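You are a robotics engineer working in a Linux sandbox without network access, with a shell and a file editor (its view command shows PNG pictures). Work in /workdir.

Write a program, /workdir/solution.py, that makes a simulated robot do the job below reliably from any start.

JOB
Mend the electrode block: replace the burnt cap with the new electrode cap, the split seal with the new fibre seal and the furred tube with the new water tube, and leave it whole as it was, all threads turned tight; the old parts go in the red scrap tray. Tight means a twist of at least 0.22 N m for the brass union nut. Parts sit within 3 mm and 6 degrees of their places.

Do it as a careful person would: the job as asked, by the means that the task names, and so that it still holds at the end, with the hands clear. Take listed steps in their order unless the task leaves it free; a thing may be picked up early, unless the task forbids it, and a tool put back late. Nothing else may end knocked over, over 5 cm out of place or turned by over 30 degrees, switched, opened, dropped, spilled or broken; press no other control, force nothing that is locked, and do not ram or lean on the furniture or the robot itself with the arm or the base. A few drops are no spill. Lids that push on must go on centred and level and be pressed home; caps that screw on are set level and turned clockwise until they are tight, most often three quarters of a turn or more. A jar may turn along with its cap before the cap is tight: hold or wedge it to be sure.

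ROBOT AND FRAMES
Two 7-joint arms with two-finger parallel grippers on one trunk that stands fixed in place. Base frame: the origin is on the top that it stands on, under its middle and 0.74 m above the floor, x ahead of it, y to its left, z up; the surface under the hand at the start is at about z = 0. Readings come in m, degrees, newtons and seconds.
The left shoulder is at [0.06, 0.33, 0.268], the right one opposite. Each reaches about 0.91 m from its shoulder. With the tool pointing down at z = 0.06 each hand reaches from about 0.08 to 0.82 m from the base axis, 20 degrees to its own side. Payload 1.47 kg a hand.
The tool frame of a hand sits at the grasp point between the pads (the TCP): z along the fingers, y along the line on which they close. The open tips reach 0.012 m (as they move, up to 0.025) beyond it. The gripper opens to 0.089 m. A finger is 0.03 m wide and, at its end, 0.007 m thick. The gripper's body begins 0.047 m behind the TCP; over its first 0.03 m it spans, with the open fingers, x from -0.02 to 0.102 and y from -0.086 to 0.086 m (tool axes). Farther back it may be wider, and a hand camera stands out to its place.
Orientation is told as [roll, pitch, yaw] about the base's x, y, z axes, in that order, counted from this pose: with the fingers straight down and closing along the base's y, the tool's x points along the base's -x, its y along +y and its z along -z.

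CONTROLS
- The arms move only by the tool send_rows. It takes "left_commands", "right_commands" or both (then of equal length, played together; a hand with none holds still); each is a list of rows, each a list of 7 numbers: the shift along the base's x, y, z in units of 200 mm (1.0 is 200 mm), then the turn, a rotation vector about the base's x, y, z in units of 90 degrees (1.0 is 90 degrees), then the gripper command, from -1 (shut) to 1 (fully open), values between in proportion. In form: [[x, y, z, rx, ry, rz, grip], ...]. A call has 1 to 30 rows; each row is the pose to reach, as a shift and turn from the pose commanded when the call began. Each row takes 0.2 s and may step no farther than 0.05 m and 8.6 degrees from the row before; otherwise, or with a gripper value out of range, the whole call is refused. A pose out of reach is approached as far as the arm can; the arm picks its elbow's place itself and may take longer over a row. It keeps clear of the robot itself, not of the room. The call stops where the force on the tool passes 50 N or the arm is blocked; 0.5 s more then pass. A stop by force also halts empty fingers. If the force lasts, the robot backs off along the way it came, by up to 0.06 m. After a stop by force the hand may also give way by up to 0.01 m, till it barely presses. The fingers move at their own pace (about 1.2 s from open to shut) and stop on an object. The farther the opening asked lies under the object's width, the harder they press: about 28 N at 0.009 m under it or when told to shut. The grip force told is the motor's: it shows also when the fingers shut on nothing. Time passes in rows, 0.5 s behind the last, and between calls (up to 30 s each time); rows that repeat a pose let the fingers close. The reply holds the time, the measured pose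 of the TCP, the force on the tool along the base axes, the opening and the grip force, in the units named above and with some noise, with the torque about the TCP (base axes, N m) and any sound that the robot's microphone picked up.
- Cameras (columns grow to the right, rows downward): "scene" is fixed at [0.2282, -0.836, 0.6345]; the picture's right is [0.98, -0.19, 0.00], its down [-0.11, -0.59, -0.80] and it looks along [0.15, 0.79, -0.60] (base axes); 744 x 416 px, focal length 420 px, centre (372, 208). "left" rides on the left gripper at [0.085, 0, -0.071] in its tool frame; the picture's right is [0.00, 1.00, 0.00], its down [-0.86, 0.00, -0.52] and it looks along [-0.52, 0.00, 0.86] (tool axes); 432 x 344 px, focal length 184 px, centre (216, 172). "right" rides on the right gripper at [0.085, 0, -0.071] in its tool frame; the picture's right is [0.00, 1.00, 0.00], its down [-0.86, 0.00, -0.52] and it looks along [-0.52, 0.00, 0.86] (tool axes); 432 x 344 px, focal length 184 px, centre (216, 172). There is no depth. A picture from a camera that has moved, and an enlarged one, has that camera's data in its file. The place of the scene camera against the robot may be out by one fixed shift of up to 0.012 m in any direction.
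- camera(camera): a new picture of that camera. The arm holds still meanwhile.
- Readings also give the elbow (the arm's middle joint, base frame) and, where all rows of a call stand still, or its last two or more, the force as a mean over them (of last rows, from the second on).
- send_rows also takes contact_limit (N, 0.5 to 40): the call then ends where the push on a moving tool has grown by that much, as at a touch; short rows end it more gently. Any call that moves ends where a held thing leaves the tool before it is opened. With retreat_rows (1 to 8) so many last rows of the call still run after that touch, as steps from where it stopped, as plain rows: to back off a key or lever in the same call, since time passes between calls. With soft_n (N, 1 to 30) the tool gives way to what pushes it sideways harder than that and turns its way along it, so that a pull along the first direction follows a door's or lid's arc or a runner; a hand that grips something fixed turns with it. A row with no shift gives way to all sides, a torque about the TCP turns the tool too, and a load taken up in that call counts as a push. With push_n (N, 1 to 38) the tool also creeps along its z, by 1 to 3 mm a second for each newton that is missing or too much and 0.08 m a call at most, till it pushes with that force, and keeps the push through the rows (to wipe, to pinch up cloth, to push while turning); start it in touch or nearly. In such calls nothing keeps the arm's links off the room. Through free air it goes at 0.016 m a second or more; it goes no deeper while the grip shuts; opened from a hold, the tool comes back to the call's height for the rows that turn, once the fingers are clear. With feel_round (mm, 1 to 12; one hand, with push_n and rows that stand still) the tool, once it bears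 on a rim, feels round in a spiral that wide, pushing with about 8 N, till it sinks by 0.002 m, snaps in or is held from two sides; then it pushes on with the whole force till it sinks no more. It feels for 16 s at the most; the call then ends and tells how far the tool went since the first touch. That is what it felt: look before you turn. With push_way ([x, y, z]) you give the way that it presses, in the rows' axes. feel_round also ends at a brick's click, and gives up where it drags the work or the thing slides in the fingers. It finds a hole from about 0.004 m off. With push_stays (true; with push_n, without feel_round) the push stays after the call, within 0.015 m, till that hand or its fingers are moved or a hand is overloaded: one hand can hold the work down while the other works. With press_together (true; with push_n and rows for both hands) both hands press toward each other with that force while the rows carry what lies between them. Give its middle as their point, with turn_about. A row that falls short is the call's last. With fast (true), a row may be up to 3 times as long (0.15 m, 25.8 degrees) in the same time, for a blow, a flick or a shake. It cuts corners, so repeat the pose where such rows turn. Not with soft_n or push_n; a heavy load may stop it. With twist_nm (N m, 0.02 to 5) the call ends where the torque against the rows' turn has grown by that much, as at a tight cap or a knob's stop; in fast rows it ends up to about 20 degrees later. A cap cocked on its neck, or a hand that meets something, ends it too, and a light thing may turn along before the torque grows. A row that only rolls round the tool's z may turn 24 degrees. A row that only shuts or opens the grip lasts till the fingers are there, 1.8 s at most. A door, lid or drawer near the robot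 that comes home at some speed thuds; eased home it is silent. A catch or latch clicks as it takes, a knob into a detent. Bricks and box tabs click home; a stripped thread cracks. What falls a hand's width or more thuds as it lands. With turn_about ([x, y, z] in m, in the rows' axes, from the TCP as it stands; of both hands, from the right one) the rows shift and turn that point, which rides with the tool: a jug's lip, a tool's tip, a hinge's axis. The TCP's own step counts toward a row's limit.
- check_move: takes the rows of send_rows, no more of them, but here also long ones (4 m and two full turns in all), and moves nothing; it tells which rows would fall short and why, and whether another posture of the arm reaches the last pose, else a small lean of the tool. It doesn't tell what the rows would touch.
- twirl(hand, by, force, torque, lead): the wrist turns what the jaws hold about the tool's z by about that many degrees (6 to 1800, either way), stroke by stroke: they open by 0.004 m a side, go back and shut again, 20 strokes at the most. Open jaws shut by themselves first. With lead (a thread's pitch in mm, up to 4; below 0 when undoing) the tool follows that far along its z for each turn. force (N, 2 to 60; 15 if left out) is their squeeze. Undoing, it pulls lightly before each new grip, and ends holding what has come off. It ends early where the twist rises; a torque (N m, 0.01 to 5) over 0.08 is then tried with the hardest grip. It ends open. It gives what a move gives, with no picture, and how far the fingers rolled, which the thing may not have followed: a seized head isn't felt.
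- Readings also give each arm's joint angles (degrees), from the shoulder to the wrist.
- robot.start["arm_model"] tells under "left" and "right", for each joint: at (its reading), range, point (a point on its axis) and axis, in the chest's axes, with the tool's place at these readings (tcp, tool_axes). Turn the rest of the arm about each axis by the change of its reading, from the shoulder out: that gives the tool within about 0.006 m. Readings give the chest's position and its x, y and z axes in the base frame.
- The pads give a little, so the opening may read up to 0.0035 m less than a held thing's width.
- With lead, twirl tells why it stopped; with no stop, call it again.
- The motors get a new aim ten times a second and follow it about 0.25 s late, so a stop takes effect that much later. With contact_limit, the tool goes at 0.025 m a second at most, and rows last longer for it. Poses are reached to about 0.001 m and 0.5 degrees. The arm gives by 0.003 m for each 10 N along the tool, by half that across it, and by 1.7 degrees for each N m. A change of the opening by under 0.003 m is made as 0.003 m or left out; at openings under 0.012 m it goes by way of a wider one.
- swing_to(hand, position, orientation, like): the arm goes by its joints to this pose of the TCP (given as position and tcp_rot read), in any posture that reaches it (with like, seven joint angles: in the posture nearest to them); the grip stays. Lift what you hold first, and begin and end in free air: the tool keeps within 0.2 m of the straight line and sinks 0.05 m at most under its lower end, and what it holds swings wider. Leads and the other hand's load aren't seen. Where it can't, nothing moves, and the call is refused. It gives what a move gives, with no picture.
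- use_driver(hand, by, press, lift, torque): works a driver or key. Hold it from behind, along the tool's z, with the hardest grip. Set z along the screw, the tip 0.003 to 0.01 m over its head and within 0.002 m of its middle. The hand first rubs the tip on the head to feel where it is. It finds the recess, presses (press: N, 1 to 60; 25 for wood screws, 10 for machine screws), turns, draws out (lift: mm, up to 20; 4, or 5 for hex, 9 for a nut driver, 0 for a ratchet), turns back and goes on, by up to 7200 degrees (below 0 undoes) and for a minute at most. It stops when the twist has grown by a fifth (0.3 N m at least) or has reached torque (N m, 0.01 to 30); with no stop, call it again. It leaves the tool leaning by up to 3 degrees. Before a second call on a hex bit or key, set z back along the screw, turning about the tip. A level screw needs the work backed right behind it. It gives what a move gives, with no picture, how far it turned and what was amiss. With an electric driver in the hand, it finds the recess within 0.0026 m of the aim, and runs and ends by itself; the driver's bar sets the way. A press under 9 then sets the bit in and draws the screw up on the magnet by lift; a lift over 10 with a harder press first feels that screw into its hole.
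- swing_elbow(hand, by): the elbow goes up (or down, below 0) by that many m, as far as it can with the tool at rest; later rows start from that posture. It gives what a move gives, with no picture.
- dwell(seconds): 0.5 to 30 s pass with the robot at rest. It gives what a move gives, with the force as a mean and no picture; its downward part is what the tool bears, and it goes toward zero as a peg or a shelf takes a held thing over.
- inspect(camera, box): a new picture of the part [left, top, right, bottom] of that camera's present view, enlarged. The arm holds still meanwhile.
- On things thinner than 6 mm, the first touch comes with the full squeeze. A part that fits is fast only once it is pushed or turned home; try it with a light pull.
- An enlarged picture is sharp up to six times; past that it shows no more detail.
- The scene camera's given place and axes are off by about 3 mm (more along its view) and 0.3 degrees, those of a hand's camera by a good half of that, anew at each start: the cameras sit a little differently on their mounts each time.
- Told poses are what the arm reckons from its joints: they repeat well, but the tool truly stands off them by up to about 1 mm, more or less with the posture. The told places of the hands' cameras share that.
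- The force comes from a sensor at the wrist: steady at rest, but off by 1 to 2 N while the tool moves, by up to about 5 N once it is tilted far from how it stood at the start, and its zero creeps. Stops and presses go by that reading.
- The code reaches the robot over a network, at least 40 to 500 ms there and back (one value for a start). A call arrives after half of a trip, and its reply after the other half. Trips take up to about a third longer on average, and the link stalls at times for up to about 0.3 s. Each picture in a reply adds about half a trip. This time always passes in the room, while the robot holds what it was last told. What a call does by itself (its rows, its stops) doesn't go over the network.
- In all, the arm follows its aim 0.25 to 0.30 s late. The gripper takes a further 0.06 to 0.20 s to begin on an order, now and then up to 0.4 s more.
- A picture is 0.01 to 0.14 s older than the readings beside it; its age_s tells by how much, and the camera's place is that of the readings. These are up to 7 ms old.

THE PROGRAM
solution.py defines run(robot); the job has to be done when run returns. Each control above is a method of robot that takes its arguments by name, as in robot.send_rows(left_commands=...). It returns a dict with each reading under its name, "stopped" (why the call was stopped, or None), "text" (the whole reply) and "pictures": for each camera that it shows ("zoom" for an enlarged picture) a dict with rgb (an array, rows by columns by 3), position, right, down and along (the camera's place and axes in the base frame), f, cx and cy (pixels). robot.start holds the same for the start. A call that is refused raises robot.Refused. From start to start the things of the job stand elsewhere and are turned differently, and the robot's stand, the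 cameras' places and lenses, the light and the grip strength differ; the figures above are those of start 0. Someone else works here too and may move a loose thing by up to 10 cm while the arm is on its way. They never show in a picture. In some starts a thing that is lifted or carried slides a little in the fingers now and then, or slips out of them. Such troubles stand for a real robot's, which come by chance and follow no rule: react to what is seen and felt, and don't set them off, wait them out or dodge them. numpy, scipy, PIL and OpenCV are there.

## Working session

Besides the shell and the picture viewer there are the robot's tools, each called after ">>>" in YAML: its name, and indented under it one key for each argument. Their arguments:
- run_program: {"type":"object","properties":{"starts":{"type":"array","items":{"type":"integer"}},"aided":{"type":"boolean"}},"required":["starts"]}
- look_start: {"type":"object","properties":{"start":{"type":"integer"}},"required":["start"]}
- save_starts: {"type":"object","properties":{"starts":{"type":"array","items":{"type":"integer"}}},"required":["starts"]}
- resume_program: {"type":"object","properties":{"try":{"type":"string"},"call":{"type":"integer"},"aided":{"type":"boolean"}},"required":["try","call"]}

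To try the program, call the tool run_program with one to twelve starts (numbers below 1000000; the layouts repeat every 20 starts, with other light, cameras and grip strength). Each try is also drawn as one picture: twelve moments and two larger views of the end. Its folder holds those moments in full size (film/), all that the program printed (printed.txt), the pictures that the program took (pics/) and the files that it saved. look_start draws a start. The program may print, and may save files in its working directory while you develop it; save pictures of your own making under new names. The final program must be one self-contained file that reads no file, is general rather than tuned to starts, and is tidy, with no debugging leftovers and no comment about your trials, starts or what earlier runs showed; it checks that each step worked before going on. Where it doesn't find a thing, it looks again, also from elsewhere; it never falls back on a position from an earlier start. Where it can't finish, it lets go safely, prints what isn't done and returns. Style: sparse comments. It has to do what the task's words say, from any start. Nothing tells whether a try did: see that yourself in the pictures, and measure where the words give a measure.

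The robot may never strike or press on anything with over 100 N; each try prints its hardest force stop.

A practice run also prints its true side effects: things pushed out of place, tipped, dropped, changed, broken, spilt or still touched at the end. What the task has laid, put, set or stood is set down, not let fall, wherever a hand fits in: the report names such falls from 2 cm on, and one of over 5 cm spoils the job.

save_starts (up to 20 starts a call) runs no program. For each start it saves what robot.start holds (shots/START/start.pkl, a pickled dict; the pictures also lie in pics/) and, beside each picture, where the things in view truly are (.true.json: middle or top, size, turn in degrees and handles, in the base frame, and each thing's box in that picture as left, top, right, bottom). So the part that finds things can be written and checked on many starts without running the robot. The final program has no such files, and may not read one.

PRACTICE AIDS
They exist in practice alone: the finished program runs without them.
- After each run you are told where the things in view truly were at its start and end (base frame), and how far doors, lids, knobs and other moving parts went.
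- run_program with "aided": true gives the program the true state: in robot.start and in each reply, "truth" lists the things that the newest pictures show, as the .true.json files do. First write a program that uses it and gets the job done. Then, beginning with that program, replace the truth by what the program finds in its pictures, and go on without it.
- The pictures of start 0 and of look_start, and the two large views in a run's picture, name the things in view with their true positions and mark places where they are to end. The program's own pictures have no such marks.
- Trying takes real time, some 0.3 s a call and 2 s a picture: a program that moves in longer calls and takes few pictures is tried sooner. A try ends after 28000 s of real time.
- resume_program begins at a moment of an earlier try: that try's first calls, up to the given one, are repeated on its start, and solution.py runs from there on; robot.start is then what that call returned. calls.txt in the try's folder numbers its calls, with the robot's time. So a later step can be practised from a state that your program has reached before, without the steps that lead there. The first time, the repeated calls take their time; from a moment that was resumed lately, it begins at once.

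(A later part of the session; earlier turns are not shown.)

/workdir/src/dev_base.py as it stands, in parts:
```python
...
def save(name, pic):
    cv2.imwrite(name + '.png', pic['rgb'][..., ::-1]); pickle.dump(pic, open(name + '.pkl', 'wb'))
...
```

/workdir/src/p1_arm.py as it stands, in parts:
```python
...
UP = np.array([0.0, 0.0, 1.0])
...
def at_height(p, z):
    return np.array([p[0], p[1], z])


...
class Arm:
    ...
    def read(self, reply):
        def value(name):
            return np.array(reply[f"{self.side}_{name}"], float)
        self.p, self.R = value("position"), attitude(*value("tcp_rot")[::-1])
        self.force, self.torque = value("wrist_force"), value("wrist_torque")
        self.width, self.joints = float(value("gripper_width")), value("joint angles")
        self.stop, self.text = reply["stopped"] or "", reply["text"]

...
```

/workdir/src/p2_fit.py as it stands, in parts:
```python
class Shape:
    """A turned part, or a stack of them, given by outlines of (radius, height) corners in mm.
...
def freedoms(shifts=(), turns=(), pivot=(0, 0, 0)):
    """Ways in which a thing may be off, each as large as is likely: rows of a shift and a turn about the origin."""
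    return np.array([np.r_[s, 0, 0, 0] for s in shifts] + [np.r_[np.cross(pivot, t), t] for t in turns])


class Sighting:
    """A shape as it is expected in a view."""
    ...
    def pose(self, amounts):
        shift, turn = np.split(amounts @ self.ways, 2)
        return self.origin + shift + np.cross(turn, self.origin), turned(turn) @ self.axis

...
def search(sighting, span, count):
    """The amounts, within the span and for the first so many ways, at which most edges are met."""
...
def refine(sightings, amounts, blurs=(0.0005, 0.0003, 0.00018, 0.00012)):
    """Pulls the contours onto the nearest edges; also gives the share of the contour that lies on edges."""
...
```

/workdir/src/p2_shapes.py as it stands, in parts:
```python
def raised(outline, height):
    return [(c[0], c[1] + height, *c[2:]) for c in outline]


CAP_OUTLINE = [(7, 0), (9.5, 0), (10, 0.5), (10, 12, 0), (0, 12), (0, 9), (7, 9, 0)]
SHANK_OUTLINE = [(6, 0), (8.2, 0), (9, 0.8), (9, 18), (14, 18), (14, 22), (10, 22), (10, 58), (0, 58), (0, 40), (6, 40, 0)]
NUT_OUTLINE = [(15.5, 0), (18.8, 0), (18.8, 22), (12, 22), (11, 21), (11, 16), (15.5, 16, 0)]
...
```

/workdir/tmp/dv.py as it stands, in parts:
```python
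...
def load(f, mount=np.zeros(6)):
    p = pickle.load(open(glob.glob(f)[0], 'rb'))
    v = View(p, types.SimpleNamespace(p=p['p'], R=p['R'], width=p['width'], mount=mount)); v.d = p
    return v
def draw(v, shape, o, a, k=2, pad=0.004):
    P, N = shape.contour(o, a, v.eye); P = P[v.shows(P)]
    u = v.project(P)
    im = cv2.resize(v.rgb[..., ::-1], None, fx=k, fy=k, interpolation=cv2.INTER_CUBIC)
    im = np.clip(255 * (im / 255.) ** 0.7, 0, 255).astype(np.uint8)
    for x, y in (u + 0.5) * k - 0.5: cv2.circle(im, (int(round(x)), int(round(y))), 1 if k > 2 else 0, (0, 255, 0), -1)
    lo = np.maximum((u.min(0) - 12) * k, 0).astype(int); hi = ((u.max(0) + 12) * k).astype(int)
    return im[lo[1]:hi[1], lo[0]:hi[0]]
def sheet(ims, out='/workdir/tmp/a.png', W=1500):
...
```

```bash
cd /workdir && cat src/p2_fit.py src/p2_shapes.py
```

```text
class Shape:
    """A turned part, or a stack of them, given by outlines of (radius, height) corners in mm.

    A corner with a third entry draws no edge of its own. Screens only hide what is behind them.
    """
    CELL = 0.0001

    def __init__(self, outlines, dome=None, screens=()):
        self.outlines, self.dome = outlines, dome
        self.rings = np.array([c[:2] for o in outlines for c in o if len(c) == 2 and c[0] > 0]) / 1000
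        self.walls = np.array([(a[0], h) for o in outlines for a, b in zip(o, o[1:]) if a[0] == b[0] > 0
                               and b[1] - a[1] > 2 for h in np.arange(a[1] + 0.8, b[1] - 0.5, 0.8)]).reshape(-1, 2) / 1000
        solids = [np.array([c[:2] for c in o], float) for o in (*outlines, *screens)]
        if dome:
            arc = np.radians(np.arange(0, 91, 3))
            solids.append(np.vstack([np.c_[dome[0] * np.cos(arc), dome[1] + dome[0] * np.sin(arc)], [0, dome[1]]]))
        corners = np.vstack(solids) / 1000
        self.low, self.high, self.radius = corners[:, 1].min(), corners[:, 1].max(), corners[:, 0].max()
        solid = np.zeros((int((self.high - self.low) / self.CELL) + 9, int(self.radius / self.CELL) + 5), np.uint8)
        for s in solids:
            cv2.fillPoly(solid, [np.round((s / 1000 - [0, self.low]) / self.CELL + [0, 4]).astype(np.int32)], 1)
        self.solid = cv2.erode(solid, np.ones((5, 5), np.uint8)).astype(bool)

    def inside(self, local):
        column = np.hypot(local[..., 0], local[..., 1]) / self.CELL
        row = (local[..., 2] - self.low) / self.CELL + 4
        return self.solid[np.clip(np.round(row).astype(int), 0, len(self.solid) - 1),
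                          np.clip(np.round(column).astype(int), 0, self.solid.shape[1] - 1)]

    def contour(self, origin, axis, eye):
        """The edge points that can be seen from the eye, each with the normal of its plane of sight."""
        across = eye - origin - (eye - origin) @ axis * axis + 1e-9 * np.cross(axis, [0.6, 0.8, 0.0])
        frame = np.array([unit(across), np.cross(axis, unit(across)), axis])
        eye = frame @ (eye - origin)
        points, normals = [], []
        for r, h in self.rings:
            a = np.linspace(0, 2 * np.pi, max(24, int(2 * np.pi * r / 0.0008)), endpoint=False)
            ring = np.c_[r * np.cos(a), r * np.sin(a), np.full_like(a, h)]
            points.append(ring)
            normals.append(unit(np.cross(np.c_[-np.sin(a), np.cos(a), 0 * a], eye - ring)))
        r, h = self.walls[self.walls[:, 0] < eye[0]].T
        for side in (-1, 1):
            out = np.c_[r / eye[0], side * np.sqrt(1 - (r / eye[0]) ** 2), 0 * r]
            points.append(out * r[:, None] + np.outer(h, UP))
            normals.append(out)
        if self.dome:
            r, middle = self.dome[0] / 1000, UP * self.dome[1] / 1000
            sight, lean = unit(eye - middle), r / np.linalg.norm(eye - middle)
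            a = np.linspace(0, 2 * np.pi, 78, endpoint=False)[:, None]
            out = lean * sight + np.sqrt(1 - lean ** 2) * (np.cos(a) * [0, 1, 0] + np.sin(a) * np.cross(sight, [0, 1, 0]))
            normals.append(out[out[:, 2] > 0])
            points.append(middle + r * normals[-1])
        points, normals = np.vstack(points), np.vstack(normals)
        ray = points[:, None] + unit(eye - points)[:, None] * np.geomspace(0.0003, 0.09, 70)[:, None]
        seen = ~self.inside(ray).any(axis=1)
        return origin + points[seen] @ frame, normals[seen] @ frame


class View:
    """A picture with its camera; that of a hand also knows where the fingers are."""

    def __init__(self, picture, arm=None):
        self.rgb = picture["rgb"]
        self.eye = np.array(picture["position"], float)
        self.axes = Rotation.from_matrix(np.array([picture[k] for k in ("right", "down", "along")])).as_matrix()
        self.f, self.centre = picture["f"], np.array([picture["cx"], picture["cy"]]) - 0.5
        self.hand = arm and (arm.p, arm.R, arm.width)
        if arm:
            self.eye = self.eye + arm.R @ arm.mount[:3]
            self.axes = self.axes @ turned(arm.R @ arm.mount[3:]).T
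        light = np.log(cv2.GaussianBlur(self.rgb.astype(np.float32), (0, 0), 0.7) + 14)
        self.tones = light @ np.array([[0.33, 1.4, 0.6], [0.33, -1.4, 0.6], [0.33, 0.0, -1.2]], np.float32)

    def project(self, points):
        local = (points - self.eye) @ self.axes.T
        return self.centre + self.f * local[..., :2] / np.maximum(local[..., 2:], 1e-4)

    def ground(self, pixels, z):
        """Where the rays through these pixels meet the level plane at z."""
        rays = ((pixels - self.centre) / self.f) @ self.axes[:2] + self.axes[2]
        return self.eye + rays * ((z - self.eye[2]) / np.minimum(rays[..., 2:], -1e-3))

    def shows(self, points, margin=3):
        pixels = self.project(points)
        shown = np.all((pixels > margin) & (pixels < np.array(self.rgb.shape[1::-1]) - 1 - margin), axis=-1)
        if self.hand:
            p, R, width = self.hand
            local, eye = (points - p) @ R, (self.eye - p) @ R
            for x in (0.015, 0.008, 0.0, -0.015):
                share = (x - eye[0]) / np.minimum(local[..., 0] - eye[0], -1e-6)
                y, z = (eye[k] + share * (local[..., k] - eye[k]) for k in (1, 2))
                back = tip_reach(width) - z
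                shown &= ~((share < 0.985) & (back > 0) & (np.abs(y) > width / 2 + 0.0002)
                           & (np.abs(y) < width / 2 + 0.009 + 0.75 * back))
            shown &= (local[..., 2] - eye[2]) > 0.3 * (eye[0] - local[..., 0])
        return shown

    def sample(self, image, pixels):
        pixels = pixels.astype(np.float32)
        return cv2.remap(image, pixels[..., 0], pixels[..., 1], cv2.INTER_LINEAR, borderMode=cv2.BORDER_REPLICATE)

    def edges(self, points, normals, offsets):
        """How strong an edge lies at each offset along each point's normal, from 0 to 1."""
        along = unit(np.cross(normals, points - self.eye))
        lines = points[:, None] + normals[:, None] * offsets[:, None]
        pixel = np.linalg.norm(points.mean(axis=0) - self.eye) / self.f
        profile = np.mean([self.sample(self.tones, self.project(lines + along[:, None] * s * pixel))
                           for s in (-2.4, -1.2, 0, 1.2, 2.4)], axis=0)
        pitch = (offsets[1] - offsets[0]) / pixel
        slope = ndimage.gaussian_filter1d(profile, max(0.8 / pitch, 0.6), axis=1, order=1, mode="nearest") / pitch
        return np.linalg.norm(slope, axis=2)


def freedoms(shifts=(), turns=(), pivot=(0, 0, 0)):
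    """Ways in which a thing may be off, each as large as is likely: rows of a shift and a turn about the origin."""
    return np.array([np.r_[s, 0, 0, 0] for s in shifts] + [np.r_[np.cross(pivot, t), t] for t in turns])


class Sighting:
    """A shape as it is expected in a view."""
    STEP = 0.00008

    def __init__(self, shape, view, origin, axis, ways):
        self.shape, self.view, self.origin, self.axis, self.ways = shape, view, origin, axis, ways

    def pose(self, amounts):
        shift, turn = np.split(amounts @ self.ways, 2)
        return self.origin + shift + np.cross(turn, self.origin), turned(turn) @ self.axis

    def measure(self, amounts, reach):
        """Edge strengths across the expected contour, and how the contour moves with the amounts."""
        points, normals = self.shape.contour(*self.pose(amounts), self.view.eye)
        shown = self.view.shows(points)
        points, normals = points[shown], normals[shown]
        if len(points) < 20:
            raise Trouble("a part is out of view")
        offsets = np.arange(-reach, reach + 1e-6, self.STEP)
        return self.view.edges(points, normals, offsets), offsets, np.c_[normals, np.cross(points, normals)] @ self.ways.T


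def search(sighting, span, count):
    """The amounts, within the span and for the first so many ways, at which most edges are met."""
    amounts = np.zeros(len(sighting.ways))
    sizes = np.linalg.norm(sighting.ways[:count, :3], axis=1)
    strength, offsets, moves = sighting.measure(amounts, span * np.sqrt(count) + 0.001)
    strength = strength / (strength + 0.05)
    strength = ndimage.gaussian_filter1d(ndimage.maximum_filter1d(strength, 3, axis=1), 2, axis=1)
    steps = np.arange(-span, span + 1e-6, max(0.0003, span / (40 if count < 3 else 9)))
    grid = np.stack(np.meshgrid(*[steps] * count), axis=-1).reshape(-1, count) / sizes
    index = np.round((grid @ moves[:, :count].T - offsets[0]) / Sighting.STEP).astype(int)
    scores = strength[np.arange(len(moves)), np.clip(index, 0, len(offsets) - 1)].mean(axis=1)
    amounts[:count] = grid[np.argmax(scores)]
    return amounts


def refine(sightings, amounts, blurs=(0.0005, 0.0003, 0.00018, 0.00012)):
    """Pulls the contours onto the nearest edges; also gives the share of the contour that lies on edges."""
    for blur in blurs:
        strength, offsets, moves = zip(*(s.measure(amounts, 0.0016) for s in sightings))
        strength, offsets, moves = np.vstack(strength), offsets[0], np.vstack(moves)
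        before, here, after = strength[:, :-2], strength[:, 1:-1], strength[:, 2:]
        peaks = (here > before) & (here >= after)
        places = offsets[1:-1] + Sighting.STEP * peaks * (before - after) / np.minimum(2 * (before + after - 2 * here), -1e-9)
        worth = peaks * here ** 2 / (here ** 2 + 0.035 ** 2)
        change = np.zeros_like(amounts)
        for _ in range(12):
            weights = worth * np.exp(-0.5 * ((places - (moves @ change)[:, None]) / blur) ** 2)
            weights /= weights.sum(axis=1, keepdims=True) + 0.3
            trust = weights.sum(axis=1)
            noise = (4 * blur) ** 2
            change = np.linalg.solve((moves.T * trust) @ moves / noise + np.eye(len(amounts)),
                                     moves.T @ (weights * places).sum(axis=1) / noise - amounts)
        amounts = amounts + change
    return amounts, float(np.mean(trust > 0.4))


def raised(outline, height):
    return [(c[0], c[1] + height, *c[2:]) for c in outline]


CAP_OUTLINE = [(7, 0), (9.5, 0), (10, 0.5), (10, 12, 0), (0, 12), (0, 9), (7, 9, 0)]
SHANK_OUTLINE = [(6, 0), (8.2, 0), (9, 0.8), (9, 18), (14, 18), (14, 22), (10, 22), (10, 58), (0, 58), (0, 40), (6, 40, 0)]
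NUT_OUTLINE = [(15.5, 0), (18.8, 0), (18.8, 22), (12, 22), (11, 21), (11, 16), (15.5, 16, 0)]
SEAL_OUTLINE = [(10.3, 0), (15, 0), (15, 4), (10.3, 4)]
TUBE_OUTLINE = [(2.5, 0), (4, 0), (4, 52), (2.5, 52)]
```

```bash
cd /workdir && cat src/aided_job.py src/dev_resume.py; cat tmp/dv.py tmp/t1.py tmp/show.py tmp/cat.py
```

```text
import pickle, types
def run(robot):
    L, Rr = Arm(robot, 'left'), Arm(robot, 'right')
    T = robot.start['truth']
    def tr(name, T=T): return [t for t in T if t['name'] == name]
    burnt = np.array(tr('burnt cap')[0]['centre'])
    S = [at_height(burnt, 0) - [0, 0.07 * k, 0] for k in range(4)]
    shots = []
    def snap(A, name, P=None, size=0.03, pic=[None]):
        if P is None:
            r = robot.camera(camera=A.side); p = r['pictures'][A.side]
        else:
            c = A.p + A.R @ [0.085, 0, -0.071]
            d = A.R.T @ (P - c); z = d @ [-0.518, 0, 0.855]
            u = np.array([216 + 183.7 * d[1] / z, 172 + 183.7 * (d @ [-0.855, 0, -0.518]) / z])
            h = max(29, 183.7 * size / z); hw = np.array([h * 432 / 344, h]); u = np.clip(u, hw, [432, 344] - hw)
            r = robot.inspect(camera=A.side, box=[int(v) for v in (*(u - hw), *(u + hw))]); p = r['pictures']['zoom']
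        p = dict(p, name=name, side=A.side, p=A.p, R=A.R, width=A.width, truth=r.get('truth'), P=P, joints=A.joints)
        pickle.dump(p, open(f'{len(shots):02d}_{name}.pkl', 'wb')); shots.append(name)
        return r.get('truth')
    def park(A):
        p = A.shoulder * [1, 1, 0] + 0.33 * heading(A.sign * 50) + [0, 0, 0.3]
        if A.p[2] < 0.2: A.move(at_height(A.p, 0.2))
        A.swing(p, attitude(A.yaw(p, -120)))
    cur = [None]
    def use(A):
        if cur[0] is not A and cur[0] is not None: park(cur[0])
        cur[0] = A; return A
    def att(A, p, w=-120): return attitude(A.yaw(p, w))
    def grab(A, name, p, ztip, w, R=None, squeeze=0.0, look=None, size=0.03, op=None):
        R = att(A, p) if R is None else R
        tcp = at_height(p, ztip + tip_reach(w))
        A.opening = op or w + 0.016
        A.travel(tcp + [0, 0, 0.06], R, 0.19)
        snap(A, name + '_pre', at_height(p, look), size)
        A.move(tcp, R); A.settle(tcp, R)
        A.jaws(squeeze); print(name, 'grip', A.width, A.force)
        A.held = types.SimpleNamespace(name=name, width=w)
        snap(A, name + '_h0', A.p + A.R @ [0, 0, 0.022], 0.03)
    def carry(A, name, p, z, R=None, height=0.19):
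        R = att(A, p) if R is None else R
        A.travel(at_height(p, z), R, height)
        snap(A, name + '_h1', A.p + A.R @ [0, 0, 0.022], 0.03)
        A.settle(at_height(p, z), R)
    def let(A, w):
        A.held = None; A.jaws(w)
    tray = tr('scrap tray')[0]
    def scrap(A, name, k, z, w):
        c = np.array(tray['top']) + heading(tray['yaw']) * 0.04 * (k - 1)
        if A.radius(c) < 0.21: c = c + heading(A.azimuth(c)) * min(0.025, 0.21 - A.radius(c))
        yaw = min((tray['yaw'], tray['yaw'] + 180), key=lambda y: abs(A.wrist(c, y)))
        carry(A, name, c, z + 0.012, attitude(yaw))
        A.feel(-UP * 0.016); let(A, w + 0.01); A.move(at_height(A.p, 0.12)); snap(A, name + '_tray')
    def unscrew(A, s):
        A.opening = 0.048
        A.travel(at_height(s, 0.16), att(A, s, -150), 0.19)
        snap(A, 'nut_pre', at_height(s, 0.09), 0.04)
        A.move(at_height(s, 0.086)); A.settle(at_height(s, 0.086), att(A, s, -150))
        for k in range(5):
            A.jaws(0); A.roll(300, rise=0.002 * 300 / 360)
            z = A.p[2]
            if k >= 3:
                hit = A.feel(UP * 0.006, 4); print('pull', k, hit, A.p[2] - z, A.force)
                if not hit: break
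                A.move(at_height(A.p, z))
            A.jaws(0.048); A.roll(-300)
        A.held = types.SimpleNamespace(name='nut', width=0.038)
        snap(A, 'nut_h0', A.p + A.R @ [0, 0, 0.022], 0.03)
    def screw(A, s):
        for k in range(6):
            hit = A.roll(-300, rise=-0.002 * 300 / 360, twist_nm=0.2)
            if hit: break
            let(A, 0.048); A.roll(300); A.settle(at_height(s, max(0.086, A.p[2])), attitude(angles(A.R)[0])); A.jaws(0)
        t = []
        for i in range(8):
            A.roll(-1.5); t.append(A.torque[2])
            if A.torque[2] > 0.32: break
        print('tight', k, t, A.joints[6]); let(A, 0.048)
        A.move(at_height(A.p, 0.16)); snap(A, 'nut_done', at_height(s, 0.09), 0.04)
    try:
        park(Rr); park(L); cur[0] = L
        for A in (Rr, L):
            use(A)
            for p in ([0.33, A.sign * 0.2, 0.36], ):
                p = np.array(p); A.swing(p, att(A, p, -135)); TT = snap(A, 'survey')
            A.travel(at_height(S[1], 0.17), att(A, S[1], -120), 0.2)
            for w in range(3):
                snap(A, 'cal', at_height(S[1], 0.09), 0.04)
                if w < 2: A.roll(A.sign * 120)
        A = use(Rr)
        grab(A, 'burnt', S[0], 0.107, 0.02, look=0.09, size=0.04)
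        A.move(A.p + UP * 0.016, step=0.004)
        scrap(A, 'burnt', 0, 0.004 + 0.0264, 0.02)
        cap = np.array([t for t in tr('electrode cap') if t['centre'][2] < 0.05][0]['centre'])
        A = use(L if NEAR < L.radius(cap) < 0.6 else Rr)
        A.travel(at_height(cap, 0.14), att(A, cap), 0.19 if A.radius(cap) < 0.69 else 0.14)
        now = [t for t in snap(A, 'cap_look') if t['name'] == 'electrode cap' and t['centre'][2] < 0.05]
        if now and apart(now[0]['centre'], cap) > 0.002: print('CAP MOVED', cap, now[0]); cap = np.array(now[0]['centre'])
        grab(A, 'cap', cap, 0.002, 0.02, look=0.011, size=0.02)
        carry(A, 'cap', S[0], 0.117 + 0.0274)
        A.feel(-UP * 0.013); print('cap touch', A.p, A.force)
        for i in range(10):
            A.move(A.p - UP * 0.001); print(' push', A.p[2], A.force[2], 'heard' in A.text and A.text.split('\n')[-1])
            if A.force[2] > 26: break
        let(A, 0.04); A.move(at_height(A.p, 0.17)); snap(A, 'cap_done', at_height(S[0], 0.1), 0.04)
        tube = tr('water tube'); tube = [t for t in tube if t['centre'][2] < 0.04][0]
        X, Y = heading(tube['yaw']), heading(tube['yaw'] + 90)
        tp = np.array(tube['centre']); hole = tp + 0.06 * X + 0.06 * Y; sp = np.array(tr('fibre seal')[0]['centre'])
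        for k in (1, 2):
            s = S[k]; A = use(L)
            unscrew(A, s)
            spot = at_height(s, 0) + [-0.11, 0, 0]
            if L.radius(spot) < 0.25: spot[1] -= 0.08
            carry(A, 'nutoff', spot, 0.045); A.feel(-UP * 0.022); zn = A.p[2]; let(A, 0.054)
            grab(A, 'shank', s, 0.0826, 0.02, look=0.09, size=0.04)
            A.move(A.p + UP * 0.04, step=0.01)
            A.travel(at_height(hole, 0.13), att(A, hole), 0.21); snap(A, 'hole', at_height(hole, 0.02), 0.02)
            carry(A, 'shankoff', hole, 0.085, height=0); A.feel(-UP * 0.024); zs = A.p[2]; print('parked', A.p); let(A, 0.036)
            A = use(Rr)
            if k == 1:
                grab(A, 'split', s, 0.0628, 0.03, squeeze=0.025, look=0.066, size=0.025)
                A.move(A.p + UP * 0.03, step=0.01); scrap(A, 'split', 1, 0.004 + 0.0252, 0.03)
                A = use(L if NEAR < L.radius(sp) else Rr)
                yaw = min((tube['yaw'] + 90, tube['yaw'] - 90), key=lambda y: abs(A.wrist(sp, y)))
                grab(A, 'seal', sp, 0.0265, 0.03, R=attitude(yaw), squeeze=0.025, look=0.03, size=0.025)
                carry(A, 'seal', s, 0.115); A.move(at_height(s, 0.094), step=0.005); A.feel(-UP * 0.012, step=0.001); print('seal on', A.p); let(A, 0.042)
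            else:
                grab(A, 'furred', s, 0.068, 0.008, look=0.07, size=0.025)
                A.move(A.p + UP * 0.04, step=0.01); scrap(A, 'furred', 2, 0.004 + 0.0632, 0.008)
                A = use(L)
                grab(A, 'tube', tp, 0.044, 0.008, look=0.04, size=0.03)
                A.move(A.p + UP * 0.02, step=0.01)
                carry(A, 'tube', s, 0.13, height=0.21); A.feel(-UP * 0.042); print('tube in', A.p); let(A, 0.022)
            A.move(at_height(A.p, 0.14)); snap(A, 'new_done', at_height(s, 0.066), 0.025)
            A = use(L)
            grab(A, 'shank2', hole, zs - 0.0254, 0.02, look=0.05, size=0.04)
            A.move(A.p + UP * 0.02, step=0.01)
            carry(A, 'shank2', s, 0.146, height=0.21); A.feel(-UP * 0.042); print('shank in', A.p); let(A, 0.036)
            A.move(at_height(A.p, 0.16)); snap(A, 'shank_done', at_height(s, 0.09), 0.04)
            grab(A, 'nut2', spot, 0.008, 0.038, look=0.02, size=0.03)
            carry(A, 'nut2', s, 0.165, R=att(A, s, 150)); A.move(at_height(s, 0.105), step=0.005, contact_limit=5); A.feel(-UP * 0.02); print('nut on', A.p)
            screw(A, s)
        park(L)
    except Trouble as e:
        print('TROUBLE', e, shots[-1], A.p, A.width, A.text.split('\n')[0], A.text.split('\n')[-2:])
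        A.held = None; robot.dwell(seconds=2); A.move(at_height(A.p, max(A.p[2], 0.2))); 
        print([t for t in snap(A, 'trouble') if t.get('tilt', 0) != 0])

import pickle
def resumed(robot):
    robot.start['arm_model'] = pickle.load(open('/workdir/shots/0/start.pkl', 'rb'))['arm_model']
    arms = Arm(robot, 'left'), Arm(robot, 'right')
    for A in arms: A.opening = 0 if robot.start[A.side + '_grip_force'] > 15 else A.width
    return arms
def st(A, tag=''):
    print(tag, A.p, angles(A.R).round(1), 'F', A.force, 'T', A.torque, 'w', A.width, [l[:90] for l in A.text.split('\n') if not l.startswith(('left_', 'right_', 'chest', 'clock', 'left j', 'right j'))])
import pickle, glob, types, sys
exec(open('/workdir/src/p1_arm.py').read()); exec(open('/workdir/src/p2_fit.py').read()); exec(open('/workdir/src/p2_shapes.py').read())
np.set_printoptions(precision=2, suppress=True, linewidth=160)
def load(f, mount=np.zeros(6)):
    p = pickle.load(open(glob.glob(f)[0], 'rb'))
    v = View(p, types.SimpleNamespace(p=p['p'], R=p['R'], width=p['width'], mount=mount)); v.d = p
    return v
def draw(v, shape, o, a, k=2, pad=0.004):
    P, N = shape.contour(o, a, v.eye); P = P[v.shows(P)]
    u = v.project(P)
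    im = cv2.resize(v.rgb[..., ::-1], None, fx=k, fy=k, interpolation=cv2.INTER_CUBIC)
    im = np.clip(255 * (im / 255.) ** 0.7, 0, 255).astype(np.uint8)
    for x, y in (u + 0.5) * k - 0.5: cv2.circle(im, (int(round(x)), int(round(y))), 1 if k > 2 else 0, (0, 255, 0), -1)
    lo = np.maximum((u.min(0) - 12) * k, 0).astype(int); hi = ((u.max(0) + 12) * k).astype(int)
    return im[lo[1]:hi[1], lo[0]:hi[0]]
def sheet(ims, out='/workdir/tmp/a.png', W=1500):
    rows = [[]]
    for i in ims:
        if sum(j.shape[1] for j in rows[-1]) + i.shape[1] > W and rows[-1]: rows.append([])
        rows[-1].append(i)
    R = []
    for r in rows:
        H = max(i.shape[0] for i in r); r = np.hstack([np.pad(i, ((0, H - i.shape[0]), (0, 0), (0, 0))) for i in r])
        R.append(np.pad(r, ((0, 0), (0, max(0, W - r.shape[1])), (0, 0)))[:, :W])
    cv2.imwrite(out, np.vstack(R))
exec(open('/workdir/tmp/dv.py').read())
import time
D='/workdir/runs/012_start0/'
CAP=Shape([CAP_OUTLINE],dome=(10,12)); NUT=Shape([NUT_OUTLINE]); SEAL=Shape([SEAL_OUTLINE]); TUBE=Shape([TUBE_OUTLINE],screens=[[(4.5,0),(20,0),(20,14),(4.5,14)]])
SHANK=Shape([SHANK_OUTLINE,raised(CAP_OUTLINE,58)],dome=(10,70))
ims=[]
for f,sh,z in (('13*',CAP,0),('36*',NUT,0),('28*',SEAL,0.026),('51*',TUBE,0.006),('32*',SHANK,0.006)):
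    v=load(D+f); o=at_height(v.d['P'],z)
    t=time.time()
    s=Sighting(sh,v,o,UP,freedoms(np.diag([0.005,0.005,0.002])))
    a=search(s,0.005,2); a,q=refine([s],a); print(f,(s.pose(a)[0]-o)*1000,q,time.time()-t)
    ims.append(draw(v,sh,*s.pose(a),3 if f!='36*' else 2.5))
sheet(ims)
import sys,pickle,cv2,numpy as np
out,cols,w=sys.argv[1],int(sys.argv[2]),int(sys.argv[3])
ims=[]
for f in sys.argv[4:]:
    i=pickle.load(open(f,'rb'))['rgb'][...,::-1].copy(); i=cv2.resize(i,(w,int(w*344/432)),interpolation=cv2.INTER_AREA)
    cv2.putText(i,f.split('/')[-1][:-4],(3,12),0,0.4,(0,255,0),1); ims.append(i)
while len(ims)%cols: ims.append(np.zeros_like(ims[0]))
cv2.imwrite(out,np.vstack([np.hstack(ims[k:k+cols]) for k in range(0,len(ims),cols)]))
import sys, cv2, numpy as np
# usage: cat.py out cols width files...
out,cols,w=sys.argv[1],int(sys.argv[2]),int(sys.argv[3])
ims=[]
for f in sys.argv[4:]:
    i=cv2.imread(f); h=int(i.shape[0]*w/i.shape[1]); i=cv2.resize(i,(w,h),interpolation=cv2.INTER_CUBIC if w>i.shape[1] else cv2.INTER_AREA)
    cv2.putText(i,f.split('/')[-1][:-4],(3,14),0,0.45,(0,255,0),1); ims.append(i)
H=max(i.shape[0] for i in ims)
ims=[np.pad(i,((0,H-i.shape[0]),(0,0),(0,0))) for i in ims]
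while len(ims)%cols: ims.append(np.zeros_like(ims[0]))
cv2.imwrite(out,np.vstack([np.hstack(ims[k:k+cols]) for k in range(0,len(ims),cols)]))
```

View /workdir/start0/pics/000_scene.png

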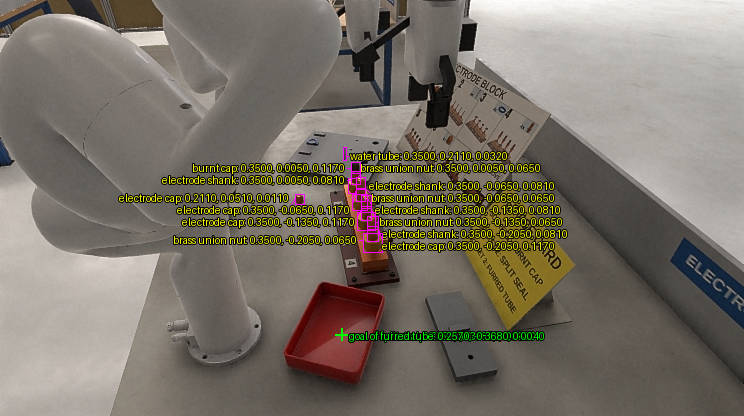

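```bash
cd /workdir && ls runs/012_start0/*.pkl | xargs -n1 basename | tr '\n' ' ' && python tmp/show.py tmp/a.png 6 260 runs/012_start0/[0-2]*.pkl && python tmp/show.py tmp/b.png 6 260 runs/012_start0/[3-6]*.pkl
```

```text
00_survey.pkl 01_cal.pkl 02_cal.pkl 03_cal.pkl 04_survey.pkl 05_cal.pkl 06_cal.pkl 07_cal.pkl 08_burnt_pre.pkl 09_burnt_h0.pkl 10_burnt_h1.pkl 11_burnt_tray.pkl 12_cap_look.pkl 13_cap_pre.pkl 14_cap_h0.pkl 15_cap_h1.pkl 16_cap_done.pkl 17_nut_pre.pkl 18_nut_h0.pkl 19_nutoff_h1.pkl 20_shank_pre.pkl 21_shank_h0.pkl 22_hole.pkl 23_shankoff_h1.pkl 24_split_pre.pkl 25_split_h0.pkl 26_split_h1.pkl 27_split_tray.pkl 28_seal_pre.pkl 29_seal_h0.pkl 30_seal_h1.pkl 31_new_done.pkl 32_shank2_pre.pkl 33_shank2_h0.pkl 34_shank2_h1.pkl 35_shank_done.pkl 36_nut2_pre.pkl 37_nut2_h0.pkl 38_nut2_h1.pkl 39_nut_done.pkl 40_nut_pre.pkl 41_nut_h0.pkl 42_nutoff_h1.pkl 43_shank_pre.pkl 44_shank_h0.pkl 45_hole.pkl 46_shankoff_h1.pkl 47_furred_pre.pkl 48_furred_h0.pkl 49_furred_h1.pkl 50_furred_tray.pkl 51_tube_pre.pkl 52_tube_h0.pkl 53_tube_h1.pkl 54_new_done.pkl 55_shank2_pre.pkl 56_shank2_h0.pkl 57_shank2_h1.pkl 58_shank_done.pkl 59_nut2_pre.pkl 60_nut2_h0.pkl 61_nut2_h1.pkl 62_nut_done.pkl 
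```

View /workdir/tmp/a.png

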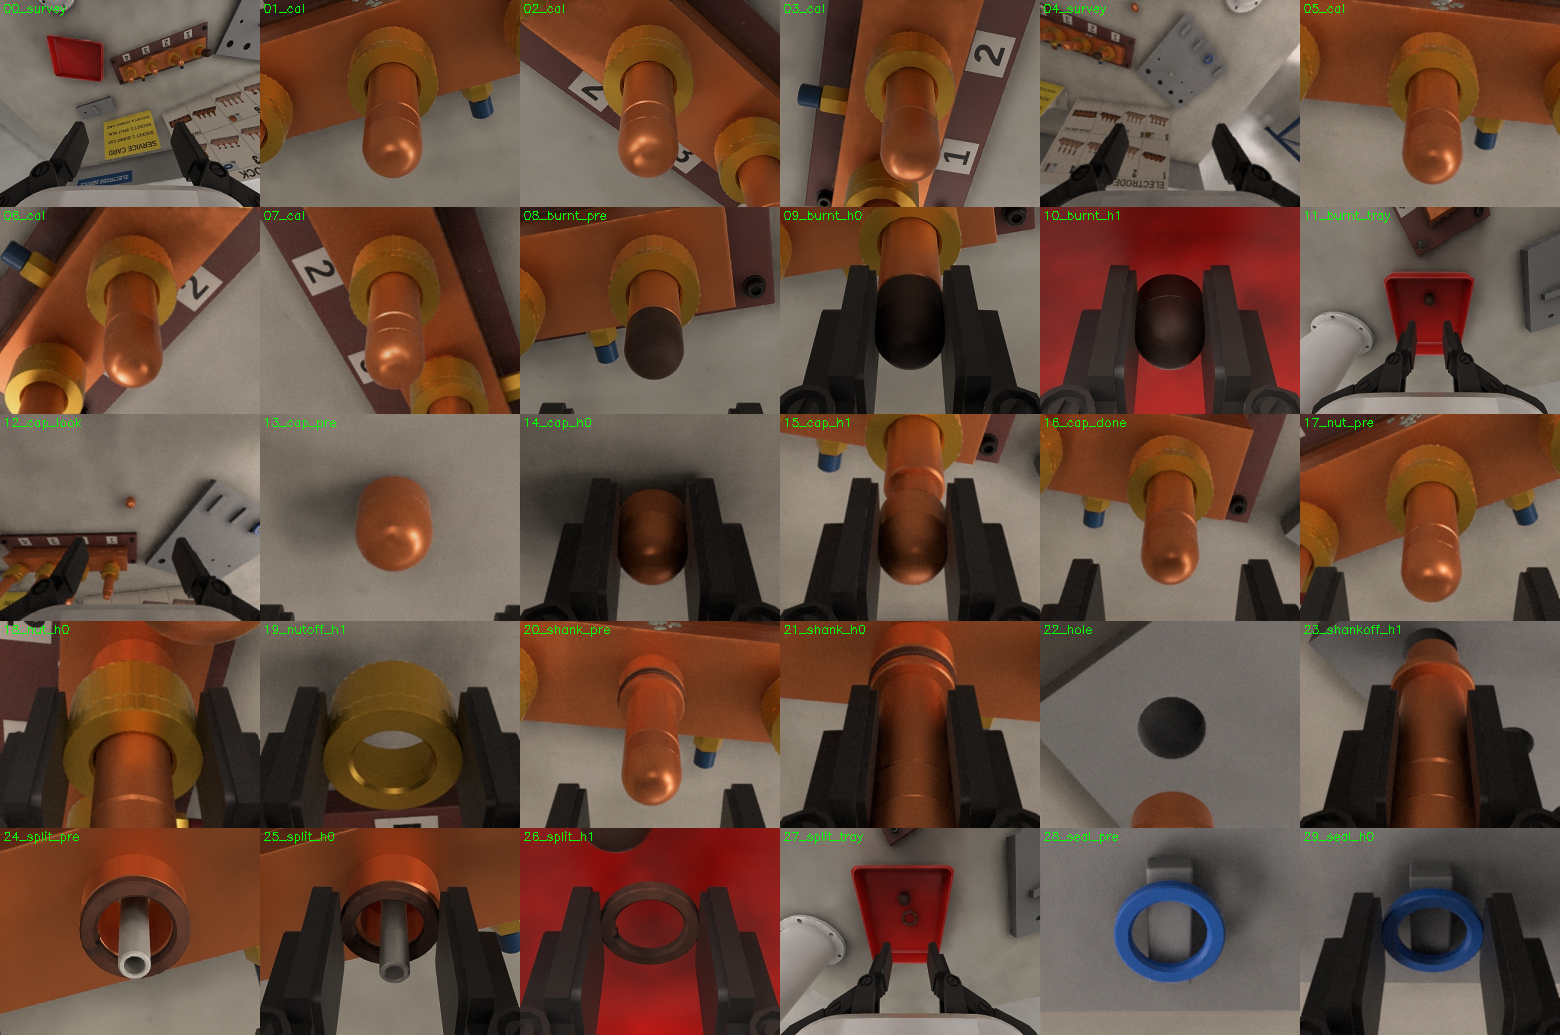

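View /workdir/tmp/b.png

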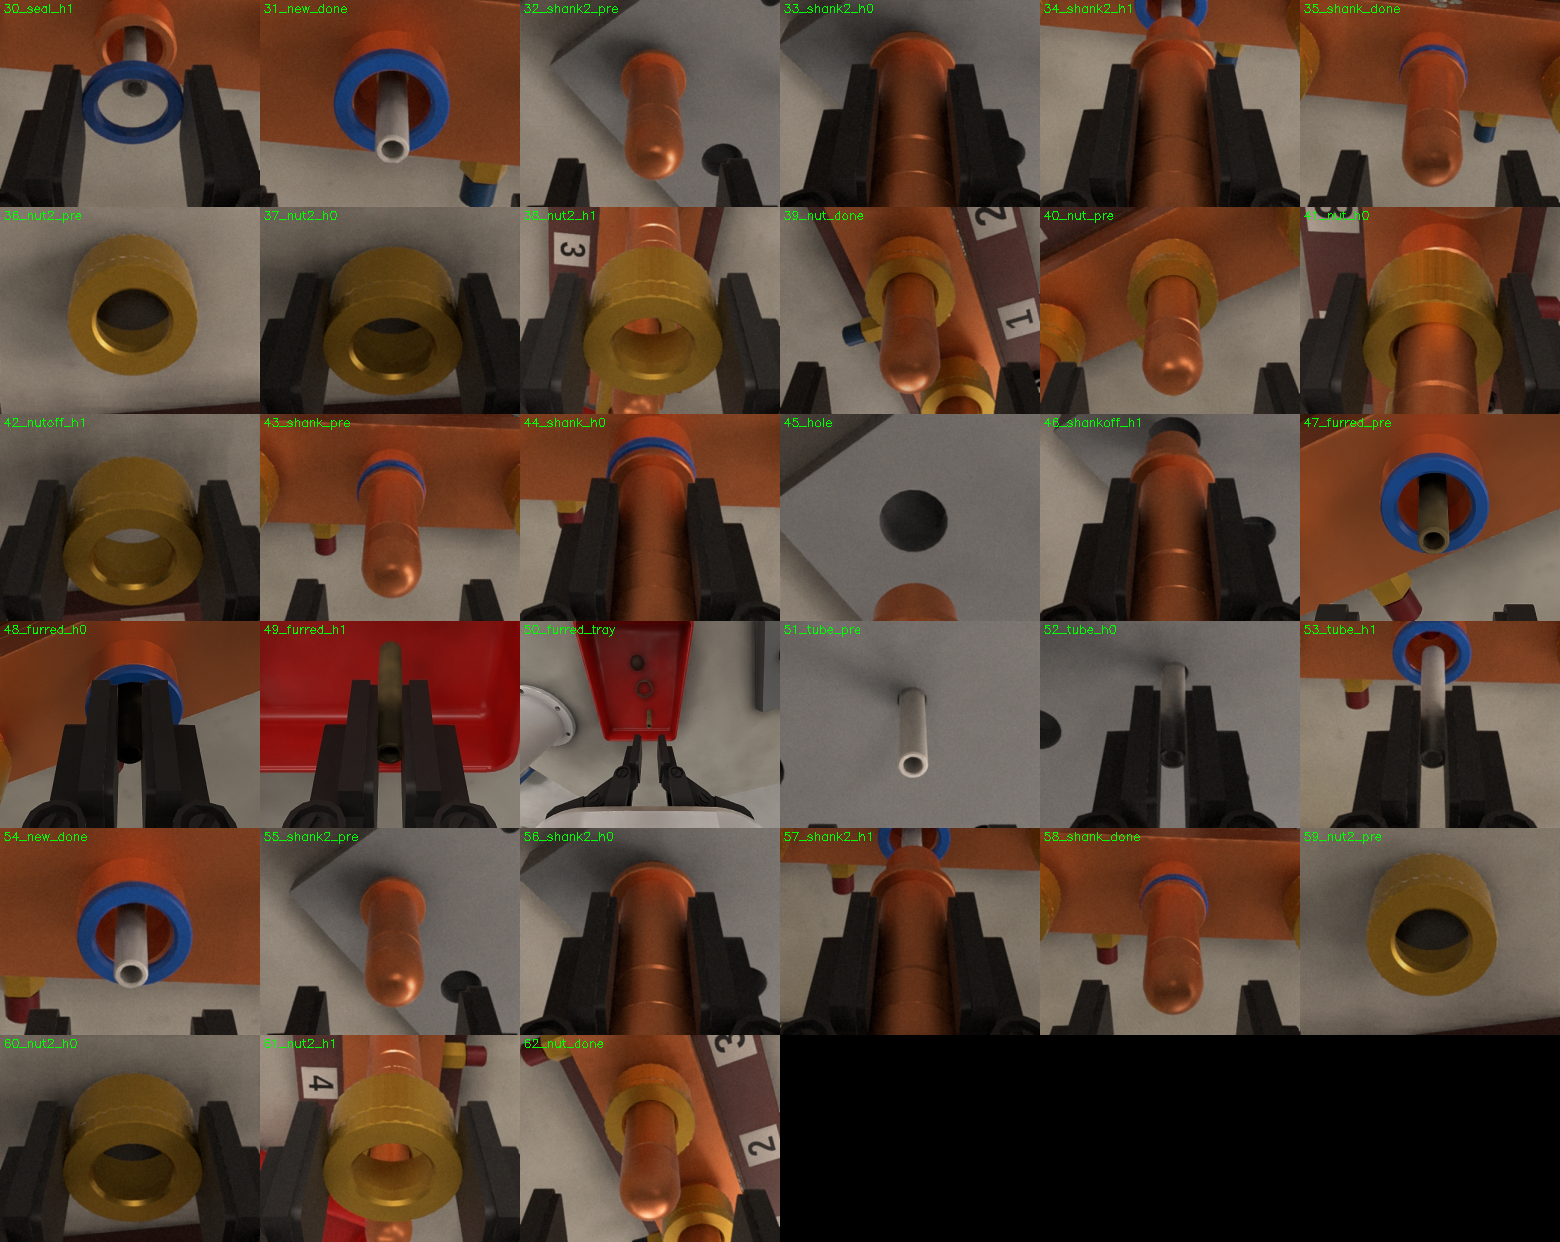

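```bash
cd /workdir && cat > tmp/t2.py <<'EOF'
exec(open('/workdir/tmp/dv.py').read())
import time, json
for n in range(20):
    T=json.load(open(glob.glob(f'/workdir/shots/{n}/pics/*scene.true.json')[0]))
    T=T if isinstance(T,list) else T['things']
    print(n,[(t['name'][:9],np.round(t.get('centre',t.get('top')),4).tolist()) for t in T if t['name'] in('burnt cap','scrap tray')], sorted(set(t['name'] for t in T)) if n==0 else '')
D='/workdir/runs/012_start0/'
EL=Shape([raised(NUT_OUTLINE,54),raised(SHANK_OUTLINE,48),raised(CAP_OUTLINE,106),[(0,46),(15,46,0),(15,54,0),(0,54)]],dome=(10,118))
def calib(files,sh=EL):
    vs=[load(D+f) for f in files]
    o=at_height(vs[0].d['P'],0)
    S=[]
    for v in vs:
        R=v.hand[1]
        ways=np.vstack([freedoms(np.diag([0.005,0.005,0.0005])),freedoms(-0.002*R.T,-np.radians(0.25)*R.T,v.eye)])
        S.append(Sighting(sh,v,o,UP,ways))
    a=np.zeros(9); a[:2]=np.mean([search(s,0.005,2)[:2] for s in S],axis=0)
    a,q=refine(S,a,(0.0012,0.0008,0.0005,0.0003,0.00018,0.00012,0.00012))
    m=np.r_[a[3:6]*0.002,a[6:]*np.radians(0.25)]
    print('obj',a[:3]*[5,5,.5],'mount mm',m[:3]*1000,'deg',np.degrees(m[3:]),q)
    return m,S,a
mR,SR,aR=calib(['01*','02*','03*']); mL,SL,aL=calib(['05*','06*','07*'])
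np.save('/workdir/tmp/mounts.npy',[mL,mR])
calib(['05*','06*','07*','17*'])
sheet([draw(s.view,EL,*s.pose(aL),3) for s in SL])
EOF
python tmp/t2.py
```

```text
0 [('burnt cap', [0.35, 0.005, 0.117]), ('scrap tra', [0.257, -0.368, 0.004])] ['brass union nut', 'burnt cap', 'electrode cap', 'electrode shank', 'fibre seal', 'scrap tray', 'water tube']
1 [('burnt cap', [0.4, 0.155, 0.117]), ('scrap tra', [0.367, -0.247, 0.004])] 
2 [('burnt cap', [0.4, 0.105, 0.117]), ('scrap tra', [0.307, -0.291, 0.004])] 
3 [('burnt cap', [0.4, 0.105, 0.117]), ('scrap tra', [0.28, -0.272, 0.004])] 
4 [('burnt cap', [0.35, 0.055, 0.117]), ('scrap tra', [0.225, -0.273, 0.004])] 
5 [('burnt cap', [0.4, 0.105, 0.117]), ('scrap tra', [0.288, -0.273, 0.004])] 
6 [('burnt cap', [0.35, 0.205, 0.117]), ('scrap tra', [0.243, -0.22, 0.004])] 
7 [('burnt cap', [0.4, 0.005, 0.117]), ('scrap tra', [0.23, -0.37, 0.004])] 
8 [('burnt cap', [0.4, 0.155, 0.117]), ('scrap tra', [0.233, -0.185, 0.004])] 
9 [('burnt cap', [0.4, 0.105, 0.117]), ('scrap tra', [0.343, -0.324, 0.004])] 
10 [('burnt cap', [0.4, 0.155, 0.117]), ('scrap tra', [0.367, -0.228, 0.004])] 
11 [('burnt cap', [0.35, 0.055, 0.117]), ('scrap tra', [0.217, -0.249, 0.004])] 
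12 [('burnt cap', [0.35, 0.105, 0.117]), ('scrap tra', [0.289, -0.349, 0.004])] 
13 [('burnt cap', [0.4, 0.005, 0.117]), ('scrap tra', [0.299, -0.401, 0.004])] 
14 [('burnt cap', [0.4, 0.155, 0.117]), ('scrap tra', [0.256, -0.24, 0.004])] 
15 [('burnt cap', [0.4, -0.095, 0.117]), ('scrap tra', [0.36, -0.539, 0.004])] 
16 [('burnt cap', [0.4, -0.095, 0.117]), ('scrap tra', [0.226, -0.43, 0.004])] 
17 [('burnt cap', [0.4, 0.205, 0.117]), ('scrap tra', [0.226, -0.218, 0.004])] 
18 [('burnt cap', [0.4, 0.055, 0.117]), ('scrap tra', [0.221, -0.124, 0.004])] 
19 [('burnt cap', [0.4, 0.055, 0.117]), ('scrap tra', [0.304, -0.395, 0.004])] 
obj [-0.44  0.91  0.06] mount mm [-0.17  0.54  0.51] deg [ 0.05 -0.01  0.04] 0.7102604997341839
obj [1.32 0.01 0.13] mount mm [ 0.55 -0.56  2.13] deg [-0.04 -0.12  0.01] 0.5937334041423261
obj [1.28 0.02 0.13] mount mm [ 0.3  -0.51  2.16] deg [-0.02 -0.07  0.01] 0.5693227091633466
```

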